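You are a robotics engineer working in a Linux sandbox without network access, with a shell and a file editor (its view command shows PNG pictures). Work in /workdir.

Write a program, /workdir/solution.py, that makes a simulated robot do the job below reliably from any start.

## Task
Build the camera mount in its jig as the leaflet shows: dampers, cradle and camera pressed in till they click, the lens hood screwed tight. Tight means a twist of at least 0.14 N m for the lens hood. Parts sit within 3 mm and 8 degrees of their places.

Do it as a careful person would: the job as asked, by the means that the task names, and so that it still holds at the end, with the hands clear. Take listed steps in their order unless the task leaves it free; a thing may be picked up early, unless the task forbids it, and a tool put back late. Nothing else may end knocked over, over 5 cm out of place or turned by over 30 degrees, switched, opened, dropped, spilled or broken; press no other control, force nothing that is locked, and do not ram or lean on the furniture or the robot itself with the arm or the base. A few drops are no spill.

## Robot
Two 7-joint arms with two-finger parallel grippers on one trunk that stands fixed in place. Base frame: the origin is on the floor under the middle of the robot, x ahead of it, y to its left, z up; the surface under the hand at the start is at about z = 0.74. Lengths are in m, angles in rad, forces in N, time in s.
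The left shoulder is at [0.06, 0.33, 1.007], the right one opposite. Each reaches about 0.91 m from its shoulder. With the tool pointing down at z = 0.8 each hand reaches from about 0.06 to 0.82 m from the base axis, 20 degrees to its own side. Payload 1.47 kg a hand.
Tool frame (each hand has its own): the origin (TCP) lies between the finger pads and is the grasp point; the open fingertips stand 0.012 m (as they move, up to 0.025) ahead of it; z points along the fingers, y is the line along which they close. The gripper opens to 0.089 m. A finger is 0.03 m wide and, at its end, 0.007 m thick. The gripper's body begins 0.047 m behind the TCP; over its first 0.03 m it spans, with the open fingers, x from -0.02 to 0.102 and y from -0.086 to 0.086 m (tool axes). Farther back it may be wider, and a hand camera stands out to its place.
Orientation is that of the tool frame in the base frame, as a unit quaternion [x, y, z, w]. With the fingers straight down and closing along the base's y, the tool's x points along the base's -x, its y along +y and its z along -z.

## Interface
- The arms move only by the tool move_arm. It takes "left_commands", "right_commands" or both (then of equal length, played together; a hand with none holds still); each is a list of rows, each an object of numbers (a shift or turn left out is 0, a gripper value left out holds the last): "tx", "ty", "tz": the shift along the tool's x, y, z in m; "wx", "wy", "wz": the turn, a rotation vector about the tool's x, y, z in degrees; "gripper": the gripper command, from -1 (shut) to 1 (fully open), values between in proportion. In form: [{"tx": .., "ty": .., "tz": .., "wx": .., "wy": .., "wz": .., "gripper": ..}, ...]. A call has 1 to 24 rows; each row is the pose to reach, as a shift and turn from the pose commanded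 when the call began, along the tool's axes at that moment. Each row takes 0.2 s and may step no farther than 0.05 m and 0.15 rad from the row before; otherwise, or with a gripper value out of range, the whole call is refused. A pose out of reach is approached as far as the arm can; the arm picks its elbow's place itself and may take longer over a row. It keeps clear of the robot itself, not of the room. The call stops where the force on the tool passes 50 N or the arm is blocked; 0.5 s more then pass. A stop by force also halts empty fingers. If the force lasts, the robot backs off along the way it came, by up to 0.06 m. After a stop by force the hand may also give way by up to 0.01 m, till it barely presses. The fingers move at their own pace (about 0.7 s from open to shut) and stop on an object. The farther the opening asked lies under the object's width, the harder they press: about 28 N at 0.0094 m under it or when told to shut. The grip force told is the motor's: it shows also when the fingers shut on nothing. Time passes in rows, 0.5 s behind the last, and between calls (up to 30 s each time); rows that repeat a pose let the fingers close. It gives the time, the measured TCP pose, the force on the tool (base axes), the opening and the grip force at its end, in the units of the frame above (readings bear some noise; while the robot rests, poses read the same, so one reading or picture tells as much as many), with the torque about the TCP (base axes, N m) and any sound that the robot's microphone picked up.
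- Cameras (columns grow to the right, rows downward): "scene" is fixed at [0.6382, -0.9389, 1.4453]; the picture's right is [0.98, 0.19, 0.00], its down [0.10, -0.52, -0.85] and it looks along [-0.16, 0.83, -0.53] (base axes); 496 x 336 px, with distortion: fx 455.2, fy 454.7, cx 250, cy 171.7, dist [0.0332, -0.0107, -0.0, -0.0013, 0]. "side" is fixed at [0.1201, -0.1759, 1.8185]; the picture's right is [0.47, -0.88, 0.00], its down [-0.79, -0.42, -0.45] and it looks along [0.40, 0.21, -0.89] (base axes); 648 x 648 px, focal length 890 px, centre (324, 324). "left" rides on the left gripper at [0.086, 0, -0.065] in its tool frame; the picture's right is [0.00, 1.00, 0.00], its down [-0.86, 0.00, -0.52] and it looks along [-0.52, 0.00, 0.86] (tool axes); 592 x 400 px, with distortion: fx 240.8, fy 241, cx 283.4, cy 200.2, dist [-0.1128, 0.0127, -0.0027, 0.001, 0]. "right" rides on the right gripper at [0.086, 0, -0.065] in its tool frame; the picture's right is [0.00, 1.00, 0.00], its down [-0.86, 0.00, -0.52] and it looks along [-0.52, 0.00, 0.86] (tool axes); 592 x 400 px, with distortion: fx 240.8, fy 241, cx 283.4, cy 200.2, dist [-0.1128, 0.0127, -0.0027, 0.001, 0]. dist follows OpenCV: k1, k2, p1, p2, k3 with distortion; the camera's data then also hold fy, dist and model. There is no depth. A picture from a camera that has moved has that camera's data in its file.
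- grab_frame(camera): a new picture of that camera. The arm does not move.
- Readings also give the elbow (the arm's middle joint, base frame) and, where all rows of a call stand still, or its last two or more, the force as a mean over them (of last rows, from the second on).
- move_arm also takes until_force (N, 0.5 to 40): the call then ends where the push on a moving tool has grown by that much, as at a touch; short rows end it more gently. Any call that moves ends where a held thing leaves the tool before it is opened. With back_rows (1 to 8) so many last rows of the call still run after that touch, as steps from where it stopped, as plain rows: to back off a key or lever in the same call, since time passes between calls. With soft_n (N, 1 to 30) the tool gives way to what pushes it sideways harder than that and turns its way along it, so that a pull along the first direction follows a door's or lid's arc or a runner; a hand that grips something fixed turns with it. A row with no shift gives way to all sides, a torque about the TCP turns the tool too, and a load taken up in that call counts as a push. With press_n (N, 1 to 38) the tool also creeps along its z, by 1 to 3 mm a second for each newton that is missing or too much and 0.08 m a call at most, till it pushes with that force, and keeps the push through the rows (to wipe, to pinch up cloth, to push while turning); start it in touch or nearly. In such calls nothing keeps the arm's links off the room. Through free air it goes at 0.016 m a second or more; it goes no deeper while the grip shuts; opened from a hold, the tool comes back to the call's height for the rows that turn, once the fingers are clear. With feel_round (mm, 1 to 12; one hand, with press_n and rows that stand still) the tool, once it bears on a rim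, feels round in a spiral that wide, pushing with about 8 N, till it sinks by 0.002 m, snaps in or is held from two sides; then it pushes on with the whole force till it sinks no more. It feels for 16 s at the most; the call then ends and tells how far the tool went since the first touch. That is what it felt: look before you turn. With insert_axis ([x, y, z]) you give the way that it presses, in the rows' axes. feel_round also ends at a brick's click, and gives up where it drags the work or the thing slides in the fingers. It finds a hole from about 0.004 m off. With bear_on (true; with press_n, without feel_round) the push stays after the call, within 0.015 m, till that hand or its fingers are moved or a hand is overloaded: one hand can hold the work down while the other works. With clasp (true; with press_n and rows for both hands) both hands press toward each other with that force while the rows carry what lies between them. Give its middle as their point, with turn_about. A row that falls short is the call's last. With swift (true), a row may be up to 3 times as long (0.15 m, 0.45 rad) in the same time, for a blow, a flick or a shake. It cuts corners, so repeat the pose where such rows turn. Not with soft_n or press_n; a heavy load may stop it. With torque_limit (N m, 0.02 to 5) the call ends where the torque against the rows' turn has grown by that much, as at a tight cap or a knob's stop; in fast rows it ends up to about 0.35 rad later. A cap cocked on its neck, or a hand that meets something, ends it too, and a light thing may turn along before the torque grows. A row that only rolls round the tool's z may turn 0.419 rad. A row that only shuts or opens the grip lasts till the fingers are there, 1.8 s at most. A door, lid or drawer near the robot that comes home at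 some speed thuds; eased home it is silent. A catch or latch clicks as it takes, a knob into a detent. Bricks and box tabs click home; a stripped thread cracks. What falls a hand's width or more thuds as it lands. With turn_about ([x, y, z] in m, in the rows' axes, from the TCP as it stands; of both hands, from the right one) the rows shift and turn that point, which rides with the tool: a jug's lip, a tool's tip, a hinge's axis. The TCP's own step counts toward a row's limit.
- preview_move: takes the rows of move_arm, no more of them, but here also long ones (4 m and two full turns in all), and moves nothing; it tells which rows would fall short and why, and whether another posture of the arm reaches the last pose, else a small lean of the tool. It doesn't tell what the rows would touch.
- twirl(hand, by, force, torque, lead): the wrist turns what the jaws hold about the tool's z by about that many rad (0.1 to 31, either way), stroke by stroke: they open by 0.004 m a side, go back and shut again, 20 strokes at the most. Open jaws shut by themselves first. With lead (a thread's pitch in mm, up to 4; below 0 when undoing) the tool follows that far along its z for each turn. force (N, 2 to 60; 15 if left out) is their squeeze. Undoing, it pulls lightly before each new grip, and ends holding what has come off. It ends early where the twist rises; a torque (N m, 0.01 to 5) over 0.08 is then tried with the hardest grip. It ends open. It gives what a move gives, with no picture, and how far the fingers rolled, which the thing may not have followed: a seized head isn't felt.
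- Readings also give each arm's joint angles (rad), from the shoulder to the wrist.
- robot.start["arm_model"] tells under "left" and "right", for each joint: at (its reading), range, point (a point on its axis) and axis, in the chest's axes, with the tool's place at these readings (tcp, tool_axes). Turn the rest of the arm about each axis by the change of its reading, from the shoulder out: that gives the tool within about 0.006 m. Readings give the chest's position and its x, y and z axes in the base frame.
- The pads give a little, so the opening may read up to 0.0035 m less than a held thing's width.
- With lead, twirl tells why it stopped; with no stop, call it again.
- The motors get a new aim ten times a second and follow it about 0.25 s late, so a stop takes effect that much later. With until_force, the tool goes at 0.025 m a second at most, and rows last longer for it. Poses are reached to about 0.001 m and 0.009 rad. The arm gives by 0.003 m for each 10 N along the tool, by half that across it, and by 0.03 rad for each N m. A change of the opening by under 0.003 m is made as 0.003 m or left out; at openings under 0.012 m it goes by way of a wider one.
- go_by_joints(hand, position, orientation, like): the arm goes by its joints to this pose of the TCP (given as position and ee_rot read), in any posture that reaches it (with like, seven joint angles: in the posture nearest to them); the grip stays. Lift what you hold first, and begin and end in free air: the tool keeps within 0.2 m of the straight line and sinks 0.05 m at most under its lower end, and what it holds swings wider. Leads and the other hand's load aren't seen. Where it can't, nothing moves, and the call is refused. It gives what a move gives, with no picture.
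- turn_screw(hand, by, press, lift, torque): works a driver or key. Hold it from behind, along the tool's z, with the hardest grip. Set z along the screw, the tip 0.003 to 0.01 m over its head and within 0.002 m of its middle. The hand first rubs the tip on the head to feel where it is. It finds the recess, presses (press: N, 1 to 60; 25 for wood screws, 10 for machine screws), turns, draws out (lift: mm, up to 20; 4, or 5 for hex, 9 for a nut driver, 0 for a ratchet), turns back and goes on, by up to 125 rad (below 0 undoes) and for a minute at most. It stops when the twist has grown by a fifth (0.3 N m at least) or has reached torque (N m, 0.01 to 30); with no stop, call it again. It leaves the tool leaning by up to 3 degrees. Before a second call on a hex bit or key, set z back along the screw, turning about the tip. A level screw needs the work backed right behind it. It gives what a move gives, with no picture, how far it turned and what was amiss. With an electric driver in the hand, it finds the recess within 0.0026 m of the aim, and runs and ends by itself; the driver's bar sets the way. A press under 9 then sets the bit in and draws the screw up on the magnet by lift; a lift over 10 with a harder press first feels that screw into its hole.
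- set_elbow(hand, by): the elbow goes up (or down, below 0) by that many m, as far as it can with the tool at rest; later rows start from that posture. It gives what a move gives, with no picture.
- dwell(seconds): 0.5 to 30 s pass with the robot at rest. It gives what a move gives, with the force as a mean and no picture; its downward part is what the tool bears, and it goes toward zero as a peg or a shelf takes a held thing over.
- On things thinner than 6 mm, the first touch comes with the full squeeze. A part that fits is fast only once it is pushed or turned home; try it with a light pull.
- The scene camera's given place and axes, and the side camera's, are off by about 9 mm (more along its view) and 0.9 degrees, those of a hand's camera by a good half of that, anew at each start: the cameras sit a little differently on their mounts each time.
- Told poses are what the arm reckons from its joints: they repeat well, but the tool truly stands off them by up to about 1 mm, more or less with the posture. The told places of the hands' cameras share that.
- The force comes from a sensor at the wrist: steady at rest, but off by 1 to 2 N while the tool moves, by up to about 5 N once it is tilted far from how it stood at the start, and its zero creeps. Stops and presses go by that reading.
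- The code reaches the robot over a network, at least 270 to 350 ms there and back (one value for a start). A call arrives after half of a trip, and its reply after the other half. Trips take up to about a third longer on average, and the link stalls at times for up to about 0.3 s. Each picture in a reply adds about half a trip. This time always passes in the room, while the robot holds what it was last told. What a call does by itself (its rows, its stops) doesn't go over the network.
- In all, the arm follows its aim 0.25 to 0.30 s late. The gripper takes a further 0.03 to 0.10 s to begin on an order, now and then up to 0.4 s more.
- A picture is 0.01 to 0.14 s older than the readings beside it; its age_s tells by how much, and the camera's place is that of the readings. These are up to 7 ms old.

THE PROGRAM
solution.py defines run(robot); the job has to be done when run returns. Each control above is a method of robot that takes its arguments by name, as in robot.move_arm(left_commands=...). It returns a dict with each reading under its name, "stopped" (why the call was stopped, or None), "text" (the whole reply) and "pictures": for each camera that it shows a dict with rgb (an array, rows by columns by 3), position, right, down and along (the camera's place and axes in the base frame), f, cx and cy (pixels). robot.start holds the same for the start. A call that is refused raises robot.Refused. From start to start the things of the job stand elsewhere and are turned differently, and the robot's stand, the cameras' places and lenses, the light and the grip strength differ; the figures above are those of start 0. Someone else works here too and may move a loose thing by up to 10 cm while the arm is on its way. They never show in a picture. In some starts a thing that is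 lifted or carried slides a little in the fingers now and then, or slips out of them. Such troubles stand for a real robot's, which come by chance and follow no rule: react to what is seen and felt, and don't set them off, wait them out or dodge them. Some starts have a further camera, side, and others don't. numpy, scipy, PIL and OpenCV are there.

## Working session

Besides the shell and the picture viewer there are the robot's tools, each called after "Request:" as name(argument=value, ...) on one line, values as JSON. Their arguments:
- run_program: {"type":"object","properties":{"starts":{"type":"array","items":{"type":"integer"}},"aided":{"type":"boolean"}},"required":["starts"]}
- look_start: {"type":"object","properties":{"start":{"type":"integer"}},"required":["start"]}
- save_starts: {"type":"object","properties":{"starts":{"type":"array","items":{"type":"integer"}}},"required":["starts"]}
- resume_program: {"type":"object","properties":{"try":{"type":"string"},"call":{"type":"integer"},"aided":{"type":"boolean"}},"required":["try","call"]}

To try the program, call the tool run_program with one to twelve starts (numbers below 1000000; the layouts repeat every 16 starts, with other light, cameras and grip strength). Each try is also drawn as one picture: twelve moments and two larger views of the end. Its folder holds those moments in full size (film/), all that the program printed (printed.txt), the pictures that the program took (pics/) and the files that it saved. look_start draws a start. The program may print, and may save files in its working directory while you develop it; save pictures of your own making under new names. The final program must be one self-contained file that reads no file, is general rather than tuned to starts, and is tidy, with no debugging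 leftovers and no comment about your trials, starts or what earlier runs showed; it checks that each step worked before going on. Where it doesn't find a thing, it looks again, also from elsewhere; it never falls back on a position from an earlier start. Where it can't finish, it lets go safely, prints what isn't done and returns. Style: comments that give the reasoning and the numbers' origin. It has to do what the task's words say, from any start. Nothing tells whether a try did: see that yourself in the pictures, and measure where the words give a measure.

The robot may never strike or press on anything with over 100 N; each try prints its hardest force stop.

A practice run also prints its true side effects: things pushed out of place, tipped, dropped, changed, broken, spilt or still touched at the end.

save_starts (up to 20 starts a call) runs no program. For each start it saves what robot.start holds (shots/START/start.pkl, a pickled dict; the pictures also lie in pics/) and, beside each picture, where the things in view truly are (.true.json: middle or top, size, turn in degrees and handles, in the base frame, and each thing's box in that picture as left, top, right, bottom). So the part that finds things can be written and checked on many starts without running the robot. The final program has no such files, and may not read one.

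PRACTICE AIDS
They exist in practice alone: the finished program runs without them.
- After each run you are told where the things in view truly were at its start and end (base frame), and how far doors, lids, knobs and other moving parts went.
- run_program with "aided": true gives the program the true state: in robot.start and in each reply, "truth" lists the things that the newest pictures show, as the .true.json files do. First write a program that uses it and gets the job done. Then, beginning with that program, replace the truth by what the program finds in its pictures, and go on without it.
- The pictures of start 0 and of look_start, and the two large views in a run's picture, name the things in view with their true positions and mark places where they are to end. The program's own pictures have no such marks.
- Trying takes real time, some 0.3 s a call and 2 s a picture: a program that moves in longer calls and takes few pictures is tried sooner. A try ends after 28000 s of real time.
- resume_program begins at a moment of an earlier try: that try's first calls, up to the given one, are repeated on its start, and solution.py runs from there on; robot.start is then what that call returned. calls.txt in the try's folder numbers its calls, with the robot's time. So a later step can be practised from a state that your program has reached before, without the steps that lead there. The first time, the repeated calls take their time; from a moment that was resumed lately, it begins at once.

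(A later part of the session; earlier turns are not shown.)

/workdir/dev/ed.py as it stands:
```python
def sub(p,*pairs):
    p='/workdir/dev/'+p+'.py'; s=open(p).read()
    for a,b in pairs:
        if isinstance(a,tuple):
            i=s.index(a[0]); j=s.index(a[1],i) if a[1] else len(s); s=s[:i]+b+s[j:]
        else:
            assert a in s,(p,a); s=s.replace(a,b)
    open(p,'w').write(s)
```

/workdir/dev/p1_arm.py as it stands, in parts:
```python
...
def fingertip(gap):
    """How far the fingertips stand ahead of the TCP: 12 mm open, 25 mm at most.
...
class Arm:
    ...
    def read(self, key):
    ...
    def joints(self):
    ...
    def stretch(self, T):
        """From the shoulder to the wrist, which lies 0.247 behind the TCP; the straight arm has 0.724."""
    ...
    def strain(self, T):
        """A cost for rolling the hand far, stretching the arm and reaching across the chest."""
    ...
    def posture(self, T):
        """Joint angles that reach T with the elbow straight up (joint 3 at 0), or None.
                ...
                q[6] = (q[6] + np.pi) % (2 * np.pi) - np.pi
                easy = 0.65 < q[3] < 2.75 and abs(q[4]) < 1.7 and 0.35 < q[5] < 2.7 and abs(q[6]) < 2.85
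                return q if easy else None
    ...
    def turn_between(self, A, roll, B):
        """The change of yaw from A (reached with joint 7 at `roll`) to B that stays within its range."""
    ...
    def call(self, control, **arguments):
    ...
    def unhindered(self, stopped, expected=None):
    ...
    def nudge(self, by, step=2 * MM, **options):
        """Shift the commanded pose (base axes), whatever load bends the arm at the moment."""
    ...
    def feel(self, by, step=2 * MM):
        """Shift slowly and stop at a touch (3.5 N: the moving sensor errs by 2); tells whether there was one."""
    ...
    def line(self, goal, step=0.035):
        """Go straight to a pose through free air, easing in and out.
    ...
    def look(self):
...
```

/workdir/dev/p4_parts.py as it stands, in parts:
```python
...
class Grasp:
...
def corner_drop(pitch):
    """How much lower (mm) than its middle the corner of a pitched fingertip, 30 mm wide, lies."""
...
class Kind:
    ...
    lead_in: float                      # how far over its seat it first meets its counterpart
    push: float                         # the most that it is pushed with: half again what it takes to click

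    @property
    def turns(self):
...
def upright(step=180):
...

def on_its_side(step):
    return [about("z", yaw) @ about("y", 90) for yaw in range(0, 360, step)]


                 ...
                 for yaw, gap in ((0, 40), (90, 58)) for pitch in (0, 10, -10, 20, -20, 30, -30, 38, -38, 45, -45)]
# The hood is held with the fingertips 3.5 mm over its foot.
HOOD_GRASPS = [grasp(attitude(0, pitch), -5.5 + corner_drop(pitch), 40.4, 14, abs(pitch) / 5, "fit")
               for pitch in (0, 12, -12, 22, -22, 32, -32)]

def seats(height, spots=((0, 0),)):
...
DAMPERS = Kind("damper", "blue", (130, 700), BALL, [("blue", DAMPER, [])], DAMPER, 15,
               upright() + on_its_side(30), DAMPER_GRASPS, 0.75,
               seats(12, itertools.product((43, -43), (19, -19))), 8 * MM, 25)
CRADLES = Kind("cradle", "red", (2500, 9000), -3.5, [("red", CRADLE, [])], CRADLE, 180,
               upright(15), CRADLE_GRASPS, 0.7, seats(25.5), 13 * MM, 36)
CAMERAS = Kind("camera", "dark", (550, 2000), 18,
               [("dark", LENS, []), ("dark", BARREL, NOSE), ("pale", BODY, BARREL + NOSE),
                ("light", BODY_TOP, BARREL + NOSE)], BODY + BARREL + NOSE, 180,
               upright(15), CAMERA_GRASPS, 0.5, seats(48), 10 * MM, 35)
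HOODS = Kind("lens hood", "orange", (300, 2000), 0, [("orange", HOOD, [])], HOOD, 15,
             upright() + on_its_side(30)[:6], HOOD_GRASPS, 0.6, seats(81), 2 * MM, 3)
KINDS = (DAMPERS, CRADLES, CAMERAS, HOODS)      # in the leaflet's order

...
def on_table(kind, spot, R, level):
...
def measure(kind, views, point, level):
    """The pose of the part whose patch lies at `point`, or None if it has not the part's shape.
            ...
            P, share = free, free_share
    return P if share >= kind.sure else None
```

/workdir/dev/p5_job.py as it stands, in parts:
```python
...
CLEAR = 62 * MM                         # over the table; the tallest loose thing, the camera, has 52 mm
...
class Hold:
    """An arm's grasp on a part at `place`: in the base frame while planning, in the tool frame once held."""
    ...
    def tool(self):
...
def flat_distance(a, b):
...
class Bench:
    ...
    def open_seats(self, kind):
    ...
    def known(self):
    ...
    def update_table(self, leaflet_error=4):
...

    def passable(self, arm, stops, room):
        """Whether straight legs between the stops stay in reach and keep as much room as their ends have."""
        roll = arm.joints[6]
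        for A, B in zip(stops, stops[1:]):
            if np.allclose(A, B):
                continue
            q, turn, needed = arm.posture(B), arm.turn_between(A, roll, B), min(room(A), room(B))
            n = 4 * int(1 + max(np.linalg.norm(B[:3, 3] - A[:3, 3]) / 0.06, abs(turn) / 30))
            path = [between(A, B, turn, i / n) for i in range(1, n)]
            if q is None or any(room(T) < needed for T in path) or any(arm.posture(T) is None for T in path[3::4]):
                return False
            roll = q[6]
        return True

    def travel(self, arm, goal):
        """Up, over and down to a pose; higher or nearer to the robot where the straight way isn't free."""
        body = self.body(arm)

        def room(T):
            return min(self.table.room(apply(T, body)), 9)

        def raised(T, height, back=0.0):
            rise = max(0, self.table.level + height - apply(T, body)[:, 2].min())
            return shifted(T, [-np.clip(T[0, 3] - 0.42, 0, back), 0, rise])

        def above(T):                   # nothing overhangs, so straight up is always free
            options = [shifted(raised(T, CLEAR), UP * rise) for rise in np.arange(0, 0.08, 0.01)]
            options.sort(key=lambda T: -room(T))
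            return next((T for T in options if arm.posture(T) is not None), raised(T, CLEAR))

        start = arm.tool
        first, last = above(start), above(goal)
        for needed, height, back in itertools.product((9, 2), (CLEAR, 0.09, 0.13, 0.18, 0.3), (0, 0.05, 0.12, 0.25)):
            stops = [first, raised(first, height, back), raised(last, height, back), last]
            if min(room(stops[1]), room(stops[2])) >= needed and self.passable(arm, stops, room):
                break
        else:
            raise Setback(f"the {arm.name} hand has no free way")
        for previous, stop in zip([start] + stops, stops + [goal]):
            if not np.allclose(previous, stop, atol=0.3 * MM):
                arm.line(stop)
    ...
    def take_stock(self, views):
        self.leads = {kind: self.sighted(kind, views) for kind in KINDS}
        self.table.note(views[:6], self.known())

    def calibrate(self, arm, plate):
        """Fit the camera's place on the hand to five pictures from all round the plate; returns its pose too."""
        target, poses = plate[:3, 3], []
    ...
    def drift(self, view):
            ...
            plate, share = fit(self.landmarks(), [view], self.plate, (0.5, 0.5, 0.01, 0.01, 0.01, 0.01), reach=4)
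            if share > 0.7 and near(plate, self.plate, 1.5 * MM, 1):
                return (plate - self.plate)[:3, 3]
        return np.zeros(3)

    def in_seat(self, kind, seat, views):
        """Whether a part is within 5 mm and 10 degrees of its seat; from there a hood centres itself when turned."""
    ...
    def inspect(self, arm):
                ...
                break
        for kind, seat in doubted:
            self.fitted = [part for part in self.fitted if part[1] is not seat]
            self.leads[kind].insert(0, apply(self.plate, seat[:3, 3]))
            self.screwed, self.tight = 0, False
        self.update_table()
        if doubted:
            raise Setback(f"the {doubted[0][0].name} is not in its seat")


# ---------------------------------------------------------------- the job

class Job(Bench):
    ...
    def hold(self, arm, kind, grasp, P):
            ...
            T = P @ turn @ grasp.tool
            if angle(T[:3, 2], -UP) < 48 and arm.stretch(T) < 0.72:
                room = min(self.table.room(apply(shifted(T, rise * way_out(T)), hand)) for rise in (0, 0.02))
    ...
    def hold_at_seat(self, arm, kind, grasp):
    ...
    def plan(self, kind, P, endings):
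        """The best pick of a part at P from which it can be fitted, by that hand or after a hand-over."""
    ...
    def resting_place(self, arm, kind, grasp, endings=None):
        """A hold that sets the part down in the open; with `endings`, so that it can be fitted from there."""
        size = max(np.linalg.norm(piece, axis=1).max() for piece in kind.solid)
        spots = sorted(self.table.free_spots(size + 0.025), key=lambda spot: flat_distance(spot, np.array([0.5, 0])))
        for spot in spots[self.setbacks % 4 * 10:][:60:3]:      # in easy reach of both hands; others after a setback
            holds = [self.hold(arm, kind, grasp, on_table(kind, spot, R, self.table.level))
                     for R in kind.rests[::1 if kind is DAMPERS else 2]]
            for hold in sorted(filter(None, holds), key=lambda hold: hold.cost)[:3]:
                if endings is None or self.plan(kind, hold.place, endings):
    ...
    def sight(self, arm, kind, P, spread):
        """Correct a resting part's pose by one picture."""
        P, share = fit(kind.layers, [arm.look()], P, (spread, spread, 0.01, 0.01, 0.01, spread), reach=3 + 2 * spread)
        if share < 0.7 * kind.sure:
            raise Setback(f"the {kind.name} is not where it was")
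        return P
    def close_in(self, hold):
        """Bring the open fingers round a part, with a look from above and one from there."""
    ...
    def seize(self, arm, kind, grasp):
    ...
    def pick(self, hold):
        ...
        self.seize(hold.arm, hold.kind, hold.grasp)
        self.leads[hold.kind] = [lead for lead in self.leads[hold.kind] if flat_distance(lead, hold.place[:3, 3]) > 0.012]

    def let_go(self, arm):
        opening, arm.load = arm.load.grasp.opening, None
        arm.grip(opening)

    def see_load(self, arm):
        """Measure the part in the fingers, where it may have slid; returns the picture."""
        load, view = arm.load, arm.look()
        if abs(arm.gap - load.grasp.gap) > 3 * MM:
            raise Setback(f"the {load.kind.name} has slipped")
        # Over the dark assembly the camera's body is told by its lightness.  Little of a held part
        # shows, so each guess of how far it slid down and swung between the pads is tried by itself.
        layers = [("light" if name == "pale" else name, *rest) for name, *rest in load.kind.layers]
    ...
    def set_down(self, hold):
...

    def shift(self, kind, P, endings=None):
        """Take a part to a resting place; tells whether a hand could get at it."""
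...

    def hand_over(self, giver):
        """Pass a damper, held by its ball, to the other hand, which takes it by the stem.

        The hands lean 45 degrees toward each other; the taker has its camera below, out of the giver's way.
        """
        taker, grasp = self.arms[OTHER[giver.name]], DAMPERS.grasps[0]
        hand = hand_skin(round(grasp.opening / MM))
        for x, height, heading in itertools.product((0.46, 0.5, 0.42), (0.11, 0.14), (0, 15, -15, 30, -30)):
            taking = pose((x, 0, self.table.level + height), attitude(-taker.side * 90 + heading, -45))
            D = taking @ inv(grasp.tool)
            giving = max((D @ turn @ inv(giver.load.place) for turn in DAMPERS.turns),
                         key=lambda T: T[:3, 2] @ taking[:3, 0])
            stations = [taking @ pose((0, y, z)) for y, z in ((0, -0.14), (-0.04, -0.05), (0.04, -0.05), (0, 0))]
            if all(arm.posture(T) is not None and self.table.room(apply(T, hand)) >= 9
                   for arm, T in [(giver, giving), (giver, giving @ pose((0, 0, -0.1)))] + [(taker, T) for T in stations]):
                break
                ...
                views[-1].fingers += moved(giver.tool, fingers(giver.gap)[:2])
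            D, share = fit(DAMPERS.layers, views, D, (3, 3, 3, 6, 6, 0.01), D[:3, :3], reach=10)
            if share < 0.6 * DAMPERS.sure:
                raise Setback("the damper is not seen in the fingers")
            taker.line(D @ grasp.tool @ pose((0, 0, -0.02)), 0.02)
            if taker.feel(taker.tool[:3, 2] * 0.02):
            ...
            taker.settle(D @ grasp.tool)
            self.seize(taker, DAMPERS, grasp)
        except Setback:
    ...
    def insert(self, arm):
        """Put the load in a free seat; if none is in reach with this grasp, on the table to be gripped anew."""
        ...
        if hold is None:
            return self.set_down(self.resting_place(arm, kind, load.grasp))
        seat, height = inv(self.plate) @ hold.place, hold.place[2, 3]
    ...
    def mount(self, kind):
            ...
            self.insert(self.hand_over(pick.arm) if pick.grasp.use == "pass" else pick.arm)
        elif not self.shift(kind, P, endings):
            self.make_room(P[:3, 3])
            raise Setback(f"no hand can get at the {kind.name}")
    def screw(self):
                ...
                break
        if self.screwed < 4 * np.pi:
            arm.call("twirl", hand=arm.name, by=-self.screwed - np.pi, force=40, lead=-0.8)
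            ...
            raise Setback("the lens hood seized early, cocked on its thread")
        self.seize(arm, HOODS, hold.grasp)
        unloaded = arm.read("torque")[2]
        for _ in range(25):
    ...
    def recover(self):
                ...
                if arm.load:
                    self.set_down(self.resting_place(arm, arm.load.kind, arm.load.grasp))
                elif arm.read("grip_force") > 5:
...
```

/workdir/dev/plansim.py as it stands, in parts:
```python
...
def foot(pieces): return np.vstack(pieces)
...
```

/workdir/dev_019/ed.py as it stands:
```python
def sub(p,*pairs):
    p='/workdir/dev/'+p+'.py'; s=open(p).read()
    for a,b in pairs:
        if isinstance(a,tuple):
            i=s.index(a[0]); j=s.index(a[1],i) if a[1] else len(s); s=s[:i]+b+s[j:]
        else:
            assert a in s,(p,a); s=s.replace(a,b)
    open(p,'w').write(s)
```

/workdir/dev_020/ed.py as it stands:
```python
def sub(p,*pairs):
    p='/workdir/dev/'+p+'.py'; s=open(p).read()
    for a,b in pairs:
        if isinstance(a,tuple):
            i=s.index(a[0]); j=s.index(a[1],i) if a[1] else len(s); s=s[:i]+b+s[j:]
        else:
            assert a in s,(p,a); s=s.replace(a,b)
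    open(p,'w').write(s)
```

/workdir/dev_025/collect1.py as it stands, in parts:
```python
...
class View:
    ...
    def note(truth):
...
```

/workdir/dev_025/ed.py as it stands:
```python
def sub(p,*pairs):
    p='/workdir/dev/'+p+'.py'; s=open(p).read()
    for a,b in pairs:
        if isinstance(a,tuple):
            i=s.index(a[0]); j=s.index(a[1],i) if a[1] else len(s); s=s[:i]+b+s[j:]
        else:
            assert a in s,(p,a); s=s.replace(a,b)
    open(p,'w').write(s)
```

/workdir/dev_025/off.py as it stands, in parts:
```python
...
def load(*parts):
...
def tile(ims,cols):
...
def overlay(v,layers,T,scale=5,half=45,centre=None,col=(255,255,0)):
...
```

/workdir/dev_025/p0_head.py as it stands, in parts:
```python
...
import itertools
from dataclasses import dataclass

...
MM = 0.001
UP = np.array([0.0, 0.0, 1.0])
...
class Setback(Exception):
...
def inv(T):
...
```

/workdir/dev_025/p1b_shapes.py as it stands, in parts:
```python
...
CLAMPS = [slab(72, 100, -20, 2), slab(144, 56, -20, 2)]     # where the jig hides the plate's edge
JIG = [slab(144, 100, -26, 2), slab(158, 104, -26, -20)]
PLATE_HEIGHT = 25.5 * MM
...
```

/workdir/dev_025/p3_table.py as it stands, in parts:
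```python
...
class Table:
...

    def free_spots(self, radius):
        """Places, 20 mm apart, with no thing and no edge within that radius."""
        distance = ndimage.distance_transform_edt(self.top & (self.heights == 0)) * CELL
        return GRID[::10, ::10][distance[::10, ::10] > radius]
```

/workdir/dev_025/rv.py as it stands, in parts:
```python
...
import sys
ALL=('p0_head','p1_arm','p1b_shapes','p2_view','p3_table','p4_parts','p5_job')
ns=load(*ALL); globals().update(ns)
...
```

```bash
cd /workdir/dev; python3 - <<'E'
from ed import sub
sub('p0_head',("from dataclasses import dataclass","from dataclasses import dataclass, replace"))
sub('p1_arm',("abs(q[4]) < 1.7","abs(q[4]) < 1.9"))
sub('p1b_shapes',
('''JIG = [slab(144, 100, -26, 2), slab(158, 104, -26, -20)]''',
 '''JIG = CLAMPS + [slab(123, 79, -20, 0, 9), slab(171, 117, -26, -19.5)]       # with the plate in it'''))
sub('p3_table',
('''    def free_spots(self, radius):
        """Places, 20 mm apart, with no thing and no edge within that radius."""
        distance = ndimage.distance_transform_edt(self.top & (self.heights == 0)) * CELL
        return GRID[::10, ::10][distance[::10, ::10] > radius]''',
'''    def clearance(self):
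        """For each cell, how far off the nearest thing or edge is."""
        return ndimage.distance_transform_edt(self.top & (self.heights == 0)) * CELL

    def bulkiest(self):
        """The middle of the largest loose thing that is over 30 mm tall."""
        bulk = ndimage.gaussian_filter(self.loose * (self.loose > 30), 0.012 / CELL)
        return np.r_[GRID.reshape(-1, 2)[bulk.argmax()], self.level + 0.02]'''))
sub('p4_parts',
('''    push: float                         # the most that it is pushed with: half again what it takes to click
''','''    push: float                         # the most that it is pushed with: half again what it takes to click
    fallen: "Kind" = None               # how it is measured on its side, if that takes other rests or layers
'''),
('''def on_its_side(step):
    return [about("z", yaw) @ about("y", 90) for yaw in range(0, 360, step)]
''','''def on_its_side(step, axes="y"):
    return [about("z", yaw) @ about(axis, 90) for axis in axes for yaw in range(0, 360, step)]


UPTURNED = about("x", 180)
'''),
('''# The hood is held with the fingertips 3.5 mm over its foot.
HOOD_GRASPS = [grasp(attitude(0, pitch), -5.5 + corner_drop(pitch), 40.4, 14, abs(pitch) / 5, "fit")
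               for pitch in (0, 12, -12, 22, -22, 32, -32)]''',
'''# The hood is held with the fingertips 3.5 mm over the table; an upturned one goes through both hands.
HOOD_GRASPS = ([grasp(attitude(0, pitch), -5.5 + corner_drop(pitch), 40.4, 14, abs(pitch) / 5, "fit")
                for pitch in (0, 12, -12, 22, -22, 32, -32)]
               + [grasp(attitude(0, 180 + pitch), 5.5 - corner_drop(pitch), 40.4, 14, abs(pitch) / 5, "pass")
                  for pitch in (0, 15, -15)])'''),
('''             upright() + on_its_side(30)[:6], HOOD_GRASPS, 0.6, seats(81), 2 * MM, 3)
''','''             upright() + [UPTURNED], HOOD_GRASPS, 0.6, seats(81), 2 * MM, 3)
CAMERAS.fallen = replace(CAMERAS, patch=-6, rests=on_its_side(20, "xy"), sure=0.6,
                         layers=[("dark", BARREL, BODY + NOSE), ("pale", BODY, BARREL + NOSE)])
HOODS.fallen = replace(HOODS, rests=on_its_side(30))
'''),
('''    return P if share >= kind.sure else None
''','''    if share < kind.sure:
        return kind.fallen and measure(kind.fallen, views, point, level)
    return way_up(views, P) if kind is HOODS else P


def way_up(views, P):
    """A hood's pose with its mouth at the right end: inside, that shows a radius of 17.4 mm, its foot 16.3."""
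    P = P if P[2, 2] > 0 else P @ pose(rotation=UPTURNED)
    beyond = []
    for view in views:
        _, pixels, normals = view.outline(moved(P, [lathed((16.8, 9))]), view.fingers)
        beyond += list(view.edges("dark", pixels, normals, 3)[0])
    return P if sum(beyond) >= 0 else P @ pose(rotation=UPTURNED)
'''))
sub('p5_job',
(('    def passable(','    def travel('),
'''    def passable(self, arm, stops, room):
        """Whether straight legs between the stops stay in reach and keep as much room as their ends have.

        Of an arm that has strayed from its easy postures it is only asked that it ends in one.
        """
        roll, strayed = arm.joints[6], arm.posture(stops[0]) is None
        for A, B in zip(stops, stops[1:]):
            if np.allclose(A, B):
                continue
            q, turn, needed = arm.posture(B), arm.turn_between(A, roll, B), min(room(A), room(B))
            n = 4 * int(1 + max(np.linalg.norm(B[:3, 3] - A[:3, 3]) / 0.06, abs(turn) / 30))
            path = [between(A, B, turn, i / n) for i in range(1, n + 1)]
            if any(room(T) < needed for T in path[:-1]):
                return False
            if not strayed and any(arm.posture(T) is None for T in path[3::4]):
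                return False
            roll = roll if q is None else q[6]
        return arm.posture(stops[-1]) is not None

'''),
('''        self.table.note(views[:6], self.known())
''','''        self.table.note(views[:6], self.known())
        if not self.leads[CAMERAS] or self.setbacks:    # a camera that has fallen on its side shows no lens
            self.leads[CAMERAS].append(self.table.bulkiest())
'''),
('''            if share > 0.7 and near(plate, self.plate, 1.5 * MM, 1):
                return (plate - self.plate)[:3, 3]
''','''            if share > 0.7 and near(plate, self.plate, 1.5 * MM, 1):
                return (plate - self.plate)[:3, 3]
            if share < 0.2 and not self.open_seats(DAMPERS):        # fewer dampers may all be hidden by the hand
                raise Setback("the assembly is not in its jig")
'''),
('''        for kind, seat in doubted:
            self.fitted = [part for part in self.fitted if part[1] is not seat]
            self.leads[kind].insert(0, apply(self.plate, seat[:3, 3]))
            self.screwed, self.tight = 0, False
        self.update_table()
        if doubted:
            raise Setback(f"the {doubted[0][0].name} is not in its seat")
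''','''        for kind, seat in doubted:
            self.vacate(seat)
            self.leads[kind].insert(0, apply(self.plate, seat[:3, 3]))
        if doubted:
            raise Setback(f"the {doubted[0][0].name} is not in its seat")

    def vacate(self, seat):
        self.fitted = [part for part in self.fitted if part[1] is not seat]
        self.screwed, self.tight = 0, False
        self.update_table()
'''),
("angle(T[:3, 2], -UP) < 48","angle(T[:3, 2], -UP) < 63"),
('''        spots = sorted(self.table.free_spots(size + 0.025), key=lambda spot: flat_distance(spot, np.array([0.5, 0])))
        for spot in spots[self.setbacks % 4 * 10:][:60:3]:      # in easy reach of both hands; others after a setback
            holds = [self.hold(arm, kind, grasp, on_table(kind, spot, R, self.table.level))
                     for R in kind.rests[::1 if kind is DAMPERS else 2]]
''','''        spots = sorted(GRID[::10, ::10][self.table.clearance()[::10, ::10] > size + 0.025],
                       key=lambda spot: flat_distance(spot, np.array([0.5, 0])))        # in easy reach of both hands
        for spot in spots[self.setbacks % 4 * 10:][:60:3]:                              # others after a setback
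            holds = [self.hold(arm, kind, grasp, on_table(kind, spot, R, self.table.level)) for R in kind.rests]
'''),
('''        P, share = fit(kind.layers, [arm.look()], P, (spread, spread, 0.01, 0.01, 0.01, spread), reach=3 + 2 * spread)
        if share < 0.7 * kind.sure:
''','''        layers = (kind.fallen if kind.fallen and abs(P[2, 2]) < 0.5 else kind).layers
        P, share = fit(layers, [arm.look()], P, (spread, spread, 0.01, 0.01, 0.01, spread), reach=3 + 2 * spread)
        if share < kind.sure - 0.22:                    # from the fingers' place less of it shows clearly
'''),
('''        self.leads[hold.kind] = [lead for lead in self.leads[hold.kind] if flat_distance(lead, hold.place[:3, 3]) > 0.012]
''','''        self.leads[hold.kind] = [lead for lead in self.leads[hold.kind] if flat_distance(lead, hold.place[:3, 3]) > 0.012]
        if hold.kind is CRADLES:
            self.unhook(hold.arm, hold.place)

    def unhook(self, arm, P):
        """A cradle that fell with a hole over a stem is turned level about it; aslant it would jam and lift the plate."""
        holes = [apply(P, np.r_[seat[:2, 3], -5 * MM]) for seat in DAMPERS.seats]
        hooked = [hole for hole, seat in itertools.product(holes, DAMPERS.seats)
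                  if flat_distance(hole, apply(self.plate, seat[:3, 3])) < 6 * MM]
        if hooked:
            pivot = max(hooked, key=lambda hole: hole[2])
            arm.line(pose(pivot, swing(P[:3, 2], UP)) @ pose(-pivot) @ arm.tool, 4 * MM)
'''),
('''    def shift(self, kind, P, endings=None):''',
'''    def put_away(self, arm):
        """Set the load down in the open, however it now sits in the fingers."""
        self.set_down(self.resting_place(arm, arm.load.kind, replace(arm.load.grasp, tool=inv(arm.load.place))))

    def shift(self, kind, P, endings=None):'''),
('''                return True
        self.table.enter(moved(P, kind.solid))
        return False

    def make_room(self, spot):
        """Take away the nearest loose part that is within a hand's reach (90 mm) of a spot."""
''','''                return True
        return False

    def drag(self, P):
        """Draw a damper that has rolled against something 30 mm into the open; tells whether a hand could.

        Fingertips 14 mm apart cage its ball from above.  They meet it 6 mm over its middle, just
        higher than the fixtures, and feel their way there from 3 mm above.
        """
        ball, clearance, drags = apply(P, UP * BALL * MM), self.table.clearance(), []
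        for arm, yaw, sign in itertools.product(self.arms.values(), range(0, 360, 15), (1, -1)):
            T = pose(ball + UP * (9 * MM + fingertip(14 * MM)), attitude(yaw))
            path = np.linspace(0, sign * 0.03 * T[:3, 1], 4)
            if (all(self.table.room(apply(shifted(T, by), hand_skin(14))) for by in path)
                    and all(arm.posture(shifted(T, by)) is not None for by in (path[-1], UP * CLEAR))):
                cost = arm.strain(T) - clearance[tuple(cell_of(ball + path).T)].sum() / (4 * MM)
                drags.append((Hold(arm, DAMPERS, Grasp(inv(P) @ T, 0, 14 * MM, 0, "shift"), P, cost), path[-1]))
        if drags:
            hold, way = min(drags, key=lambda drag: drag[0].cost)
            self.close_in(hold)
            hold.arm.feel(-UP * 6 * MM, 1 * MM)
            hold.arm.unhindered(hold.arm.nudge(way))
            self.leads[DAMPERS].insert(0, self.leads[DAMPERS].pop() + way)
        return bool(drags)

    def make_room(self, spot):
        """Take away the nearest loose part that is within a hand's reach (90 mm) of a spot."""
'''),
(('    def hand_over(','            stations = '),
'''    def hand_over(self, giver):
        """Pass the load to the other hand, which takes it by its top and has its own camera below, out of the way.

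        For a damper that is held by its ball the hands lean 45 degrees toward each other.  For a
        hood that is held by its foot they lie level, with their fingers crossed.
        """
        kind, taker = giver.load.kind, self.arms[OTHER[giver.name]]
        grasp, lean = kind.grasps[0], 45 if kind is DAMPERS else 90
        hand = hand_skin(round(grasp.opening / MM))
        for x, height, heading in itertools.product((0.46, 0.5, 0.42), (0.11, 0.14, 0.26), (0, 15, -15, 30, -30)):
            taking = pose((x, 0, self.table.level + height), attitude(-taker.side * 90 + heading, -lean))
            D = taking @ inv(grasp.tool)
            giving = max((D @ turn @ inv(giver.load.place) for turn in kind.turns),
                         key=lambda T: T[:3, 2] @ taking[:3, 0] if kind is DAMPERS else T[0, 0])
'''),
('''            D, share = fit(DAMPERS.layers, views, D, (3, 3, 3, 6, 6, 0.01), D[:3, :3], reach=10)
            if share < 0.6 * DAMPERS.sure:
                raise Setback("the damper is not seen in the fingers")
''','''            D, share = fit(kind.layers, views, D, (3, 3, 3, 6, 6, 0.01), D[:3, :3], reach=10)
            if share < 0.6 * kind.sure:
                raise Setback(f"the {kind.name} is not seen in the fingers")
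'''),
("self.seize(taker, DAMPERS, grasp)","self.seize(taker, kind, grasp)"),
("            return self.set_down(self.resting_place(arm, kind, load.grasp))","            return self.put_away(arm)"),
("                    self.set_down(self.resting_place(arm, arm.load.kind, arm.load.grasp))","                    self.put_away(arm)"),
('''        elif not self.shift(kind, P, endings):
''','''        elif not (self.shift(kind, P, endings) or kind is DAMPERS and self.drag(P)):
            self.table.enter(moved(P, kind.solid))
'''),
(('        if self.screwed < 4 * np.pi:','        self.seize(arm, HOODS, hold.grasp)\n        unl'),
'''        if self.screwed < 4 * np.pi or not stopped:     # it is cocked, or hasn't taken: off with it, to begin anew
            arm.call("twirl", hand=arm.name, by=-min(self.screwed + np.pi, 8 * np.pi), force=40, lead=-0.8)
            self.vacate(seat)
            self.seize(arm, HOODS, hold.grasp)
            raise Setback("the lens hood did not run down its thread")
'''))
E
grep -n "stopped" p5_job.py | tail -6; cd ..; ./build.sh dev; cd dev; cat > t15.py <<'E'
from rv import *
import time
for run,sv,pk,true in (('026_start307',range(198,204),(204,205),(.706,-.123)),('026_start307',range(206,212),(196,197),(.706,-.123)),('026_start310',range(203,209),(205,207),(.699,-.058))):
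    d,V=views(run,list(sv)+list(pk)); j=job_of(run,d,V); j.fitted=[(k,s) for k in KINDS[:2] for s in k.seats]; j.update_table(); j.setbacks=1
    print([V[i].tag for i in list(sv)[::5]])
    j.take_stock([V[i] for i in sv]); print(np.array(j.leads[CAMERAS])*1e3)
    for lead in j.leads[CAMERAS]:
        t=time.time(); P=measure(CAMERAS,[V[i] for i in pk],lead,d['level']); print(None if P is None else (P[:3,3]*1e3,P[:3,2], fit(CAMERAS.fallen.layers,[V[i] for i in pk],P,(1,1,.1,.1,.1,1),reach=3)[1]),time.time()-t)
    if P is not None:
        j.table.note([V[i] for i in pk],j.known(),P[:3,3],moved(P,CAMERAS.solid))
        e={(a,g):j.hold_at_seat(a,CAMERAS,g) for a in j.arms.values() for g in CAMERAS.grasps}
        h=j.plan(CAMERAS,P,e); print(h and (h.arm.name,CAMERAS.grasps.index(h.grasp),h.cost,angle(h.tool[:3,2],-UP)))
E
python3 t15.py
```

```text
638:            stopped = arm.call("twirl", hand=arm.name, by=np.radians(150), force=15, torque=0.18, lead=0.8)
639:            arm.unhindered(stopped, "twist")
641:            if stopped:
643:        if self.screwed < 4 * np.pi or not stopped:     # it is cocked, or hasn't taken: off with it, to begin anew
1729 ../solution.py
['look_from<survey', 'look_from<survey']
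[[ 684.86 -100.33  773.72]
 [ 358.    548.    760.56]]
None 9.615414142608643
None 1.0262794494628906
['look_from<survey', 'look_from<survey']
[[270.   554.   760.56]]
None 1.0135643482208252
['look_from<survey', 'look_from<survey']
[[1052.   -442.    760.53]]
None 8.818323850631714
```

```bash
cd /workdir/dev; python3 - <<'E'
from ed import sub
sub('p5_job',
(('        if self.screwed < 4 * np.pi or','        self.seize(arm, HOODS, hold.grasp)\n        unl'),
'''        if self.screwed < 4 * np.pi or not stopped:     # it is cocked, or hasn't taken: off with it, to begin anew
            self.screwed = 0
            if "come off" in str(arm.call("twirl", hand=arm.name, by=-8 * np.pi, force=40, lead=-0.8)):
                self.vacate(seat)
                self.seize(arm, HOODS, hold.grasp)
            raise Setback("the lens hood did not run down its thread")
'''))
sub('p3_table',("self.loose * (self.loose > 30)","self.loose * (self.top & (self.loose > 30))"))
s=open('t15.py').read()
s=s.replace("    j.take_stock(","    j.table.find_top([V[i] for i in sv]); j.take_stock(").replace("import time","import time; ims=[]")
s=s.replace("    for lead in j","    w=(j.table.heights*j.table.top)[::-1,::-1]; im=cv2.applyColorMap(np.clip(w*4.5,0,255).astype(np.uint8),cv2.COLORMAP_JET)[...,::-1].copy(); im[w==0]=255; im[~j.table.top[::-1,::-1]]=128; ims.append(im); save(tile(ims,3))\n    for lead in j")
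open('t15.py','w').write(s)
E
python3 t15.py
```

```text
['look_from<survey', 'look_from<survey']
[[ 684.86 -100.33  773.72]
 [ 944.    500.    760.56]]
None 10.667208909988403
None 3.0808558464050293
['look_from<survey', 'look_from<survey']
[[ 710.   -124.    760.56]]
(array([ 706.81, -123.7 ,  760.51]), array([-0.96,  0.29, -0.  ]), 0.673469387755102) 9.439088582992554
None
['look_from<survey', 'look_from<survey']
[[1042.   -438.    760.53]]
None 8.277873039245605
```

View /tmp/a.png

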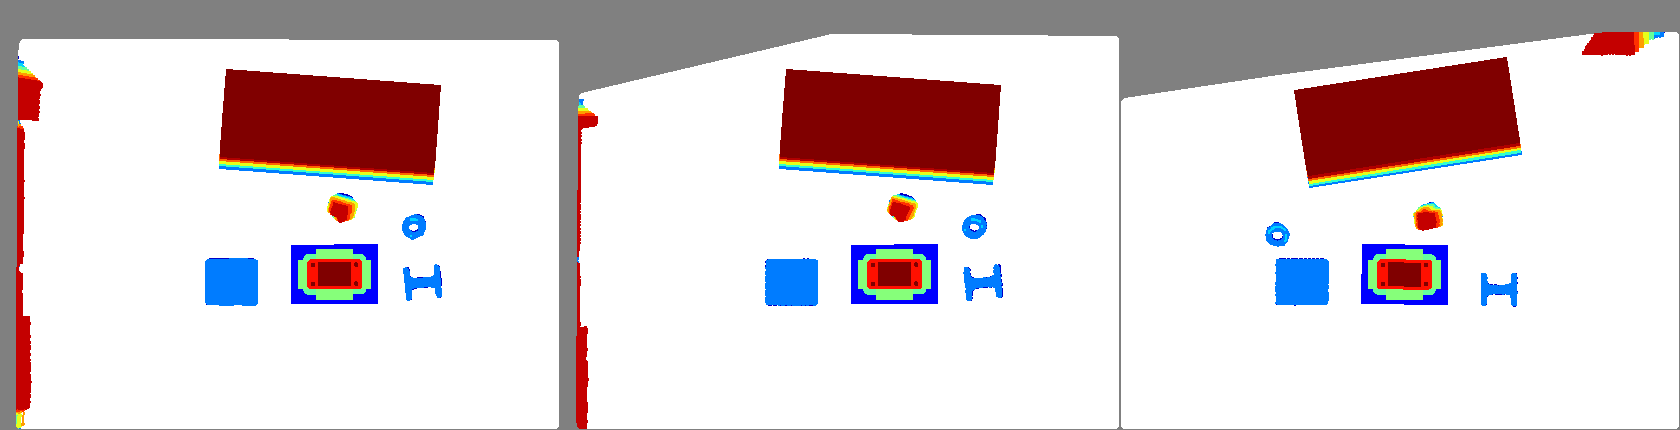

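```bash
cd /workdir/dev; python3 - <<'E'
from ed import sub
sub('p3_table',(('    def bulkiest(',None),
'''    def bulky_things(self):
        """The middles of the loose things that are over 30 mm tall and, unlike a damper, as broad."""
        labels, count = ndimage.label(ndimage.binary_opening(self.loose > 30, disc(0.014 / CELL)))
        return [np.r_[GRID[labels == i + 1].mean(0), self.level + 0.02] for i in range(count)]
'''))
sub('p5_job',
('''        if not self.leads[CAMERAS] or self.setbacks:    # a camera that has fallen on its side shows no lens
            self.leads[CAMERAS].append(self.table.bulkiest())
''','''        # A camera that has fallen on its side shows no lens to know it by.
        self.leads[CAMERAS] += sorted(self.table.bulky_things(), key=lambda at: flat_distance(at, self.plate[:3, 3]))[:1]
'''))
E
cat > t16.py <<'E'
from rv import *
ims=[]
for run,idx,P in (('026_start307',(196,197,204,205),pose((.7068,-.1237,.7605),about('z',73.2+180)@about('x',90))),('026_start310',(205,206,207,208),pose((.699,-.058,.7605),about('z',97)@about('x',90)))):
    d,V=views(run,idx); vs=[V[i] for i in idx]
    best=max((fit(CAMERAS.fallen.layers,vs,pose(P[:3,3],about('z',a)@P[:3,:3]),(6,6,.5,.01,.01,15)) for a in (0,180)),key=lambda r:r[1]); P=best[0]
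    for name in ('pale','light'):
        for v in vs: print(name,[round(fit([l],[v],P,(.1,.1,.1,.01,.01,.1),reach=3)[1],2) for l in ((name,BODY,BARREL+NOSE),("dark",BARREL,BODY+NOSE),("dark",BARREL,BODY))],end=' ')
        print()
    for v in vs[1:3]:
        ims.append(overlay(v,CAMERAS.fallen.layers,P,3,55)); u=v.project(P[:3,3])
        ims.append(cv2.resize(cv2.getRectSubPix(v.maps['pale']*255,(111,111),tuple(map(float,u))),None,fx=3,fy=3))
save(tile(ims,4))
E
python3 t16.py
```

```text
pale [0.53, 0.69, 0.16] pale [0.87, 0.76, 0.33] pale [0.62, 0.62, 0.26] pale [0.92, 0.86, 0.34] 
light [0.8, 0.69, 0.16] light [0.77, 0.76, 0.33] light [0.85, 0.62, 0.26] light [0.74, 0.86, 0.34] 
pale [0.73, 0.0, 0.93] pale [1.0, 0.0, 1.0] pale [0.94, 0.0, 1.0] pale [0.98, 0.0, 0.93] 
light [0.56, 0.0, 0.93] light [0.45, 0.0, 1.0] light [0.6, 0.0, 1.0] light [0.71, 0.0, 0.93] 
```

View /tmp/a.png

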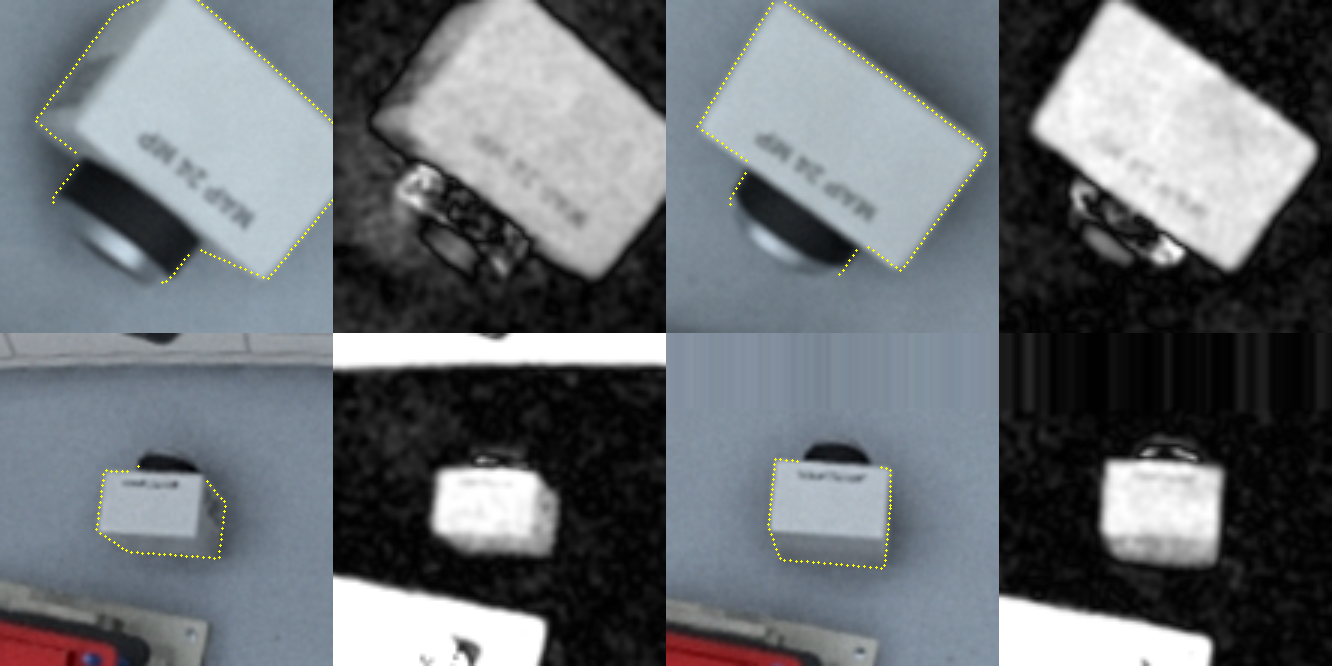

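```bash
cd /workdir/dev; python3 - <<'E'
from ed import sub
sub('p4_parts',
(('CAMERAS.fallen = ','HOODS.fallen'),
'''CAMERAS.fallen = replace(CAMERAS, patch=-9, rests=on_its_side(20, "xy"), layers=[("pale", BODY, BARREL + NOSE)])
'''),
('''    return way_up(views, P) if kind is HOODS else P
''','''    return way_up(views, P) if kind is HOODS else barrel_end(views, P) if kind is CAMERAS.fallen else P


def barrel_end(views, P):
    """A fallen camera's pose with its black barrel at the right end of the body; None if neither end has one."""
    for guess in (P, P @ pose((0, 0, -18 * MM), UPTURNED)):
        top = apply(guess, [UP * 17 * MM]) + UP * 17 * MM
        if min(view.sample(view.maps["dark"], view.project(top))[0] for view in views) > 0.75:
            return guess
    return None
'''))
s=open('t15.py').read()
s+='''        for a in j.arms.values():
            print(a.name,[(i,round(h.cost),None if not e[a,g] else round(e[a,g].cost)) for i,g in enumerate(CAMERAS.grasps) for h in [j.hold(a,CAMERAS,g,P)] if h])
        a=j.arms['right']
        for i,g in enumerate(CAMERAS.grasps):
            for turn in CAMERAS.turns:
                T=P@turn@g.tool
                if angle(T[:3,2],-UP)<63 and run.endswith('310'): print(i,round(angle(T[:3,2],-UP)),j.table.room(apply(T,hand_skin(72))),round(apply(T,hand_skin(72))[:,2].min()-d['level'],3),round(a.stretch(T),2),a.posture(T) is not None)
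'''
open('t15.py','w').write(s)
E
python3 t15.py
```

```text
['look_from<survey', 'look_from<survey']
[[ 684.86 -100.33  773.72]
 [ 711.15 -125.48  760.56]]
None 7.684078931808472
(array([ 706.97, -124.08,  760.26]), array([-0.96,  0.29, -0.05]), 0.8949579831932774) 7.041564702987671
None
left []
right [(21, 19, None)]
['look_from<survey', 'look_from<survey']
[[ 710.76 -125.43  760.56]]
(array([ 706.88, -123.67,  760.27]), array([-0.96,  0.29, -0.  ]), 0.6806083650190115) 7.1619439125061035
None
left []
right [(21, 12, None)]
['look_from<survey', 'look_from<survey']
[[692.29 -56.84 760.53]]
(array([692.34, -57.99, 771.91]), array([0.04, 0.01, 1.  ]), 0.7165354330708661) 3.8231983184814453
('right', 11, np.float64(7.809724861616607), np.float64(2.487362320098589))
left [(3, 7, 7), (4, 8, 7), (5, 8, 9), (6, 9, 10), (7, 9, 10), (8, 10, 11), (9, 10, 11), (10, 12, 12), (12, 7, 5), (13, 8, 5), (14, 7, 7), (15, 16, 8), (16, 8, 10), (18, 10, 11), (20, 11, 12)]
right [(0, 4, 4), (1, 5, 6), (2, 6, 6), (3, 6, 7), (4, 7, 7), (5, 8, 9), (6, 8, 10), (7, 9, 10), (8, 10, 11), (9, 11, 11), (10, 11, 12), (11, 4, 4), (12, 5, 5), (13, 6, 5), (14, 6, 7), (15, 16, 8)]
0 2 12 0.025 0.7 True
0 2 12 0.025 0.7 True
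1 11 12 0.025 0.71 True
1 10 12 0.026 0.69 True
2 10 12 0.026 0.69 True
2 11 12 0.025 0.71 True
3 20 12 0.025 0.73 False
3 20 12 0.025 0.68 True
4 20 12 0.025 0.68 True
4 20 12 0.025 0.73 False
5 30 12 0.025 0.75 False
5 30 12 0.025 0.68 True
6 30 12 0.025 0.68 True
6 30 12 0.025 0.75 False
7 38 9 0.024 0.76 False
7 38 12 0.024 0.67 True
8 38 12 0.021 0.67 True
8 38 9 0.02 0.76 False
9 45 6 0.024 0.77 False
9 45 12 0.024 0.67 True
10 45 12 0.007 0.67 True
10 45 6 0.006 0.77 False
11 2 12 0.024 0.7 True
11 2 12 0.024 0.7 False
12 8 12 0.025 0.66 True
12 12 12 0.024 0.74 False
13 12 2 0.024 0.74 False
13 8 12 0.025 0.66 True
14 18 12 0.025 0.61 True
14 22 12 0.024 0.79 False
15 22 0 0.024 0.79 False
15 18 2 0.025 0.61 True
16 28 12 0.025 0.57 False
16 32 0 0.023 0.83 False
17 32 0 0.023 0.83 False
17 28 0 0.025 0.57 False
18 36 12 0.024 0.54 False
18 40 0 0.023 0.86 False
19 40 0 0.014 0.86 False
19 36 0 0.024 0.54 False
20 43 12 0.024 0.52 False
20 47 0 0.023 0.88 False
21 47 0 -0.0 0.88 False
21 43 0 0.01 0.52 False
```

```bash
cd /workdir; ls; ls dev; wc -l dev/p*.py; cat build.sh
```

```text
__pycache__
build.sh
dev
dev_019
dev_020
dev_025
mont.py
pics
runs
shots
solution.py
start0
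summ.py
tr.sh
cal.pkl
cal2.pkl
cal3.pkl
collect1.py
e1.py
e2.py
e3.py
ed.py
inhand.py
moves.py
off.py
p0_head.py
p1_arm.py
p1b_shapes.py
p2_view.py
p3_table.py
p4_parts.py
p5_job.py
p6_dbg.py
plansim.py
probe2.py
probe3.py
probe4.py
probe5.py
probe6.py
probe_lib.py
rv.py
t1.py
t10.py
t11.py
t12.py
t13.py
t14.py
t15.py
t16.py
t2.py
t3.py
t4.py
t5.py
t6.py
t7.py
t8.py
t9.py
vl.py
   110 dev/p0_head.py
   206 dev/p1_arm.py
    81 dev/p1b_shapes.py
   209 dev/p2_view.py
   131 dev/p3_table.py
   207 dev/p4_parts.py
   720 dev/p5_job.py
    74 dev/p6_dbg.py
    84 dev/plansim.py
    25 dev/probe2.py
    25 dev/probe3.py
    38 dev/probe4.py
    21 dev/probe5.py
    21 dev/probe6.py
    51 dev/probe_lib.py
  2003 total
#!/bin/bash
# build.sh dev | final
cd /workdir/dev
cat p0_head.py p1_arm.py p1b_shapes.py p2_view.py p3_table.py p4_parts.py p5_job.py > ../solution.py
[ "$1" = dev ] && cat p6_dbg.py >> ../solution.py
python3 -m py_compile ../solution.py && wc -l ../solution.py
```

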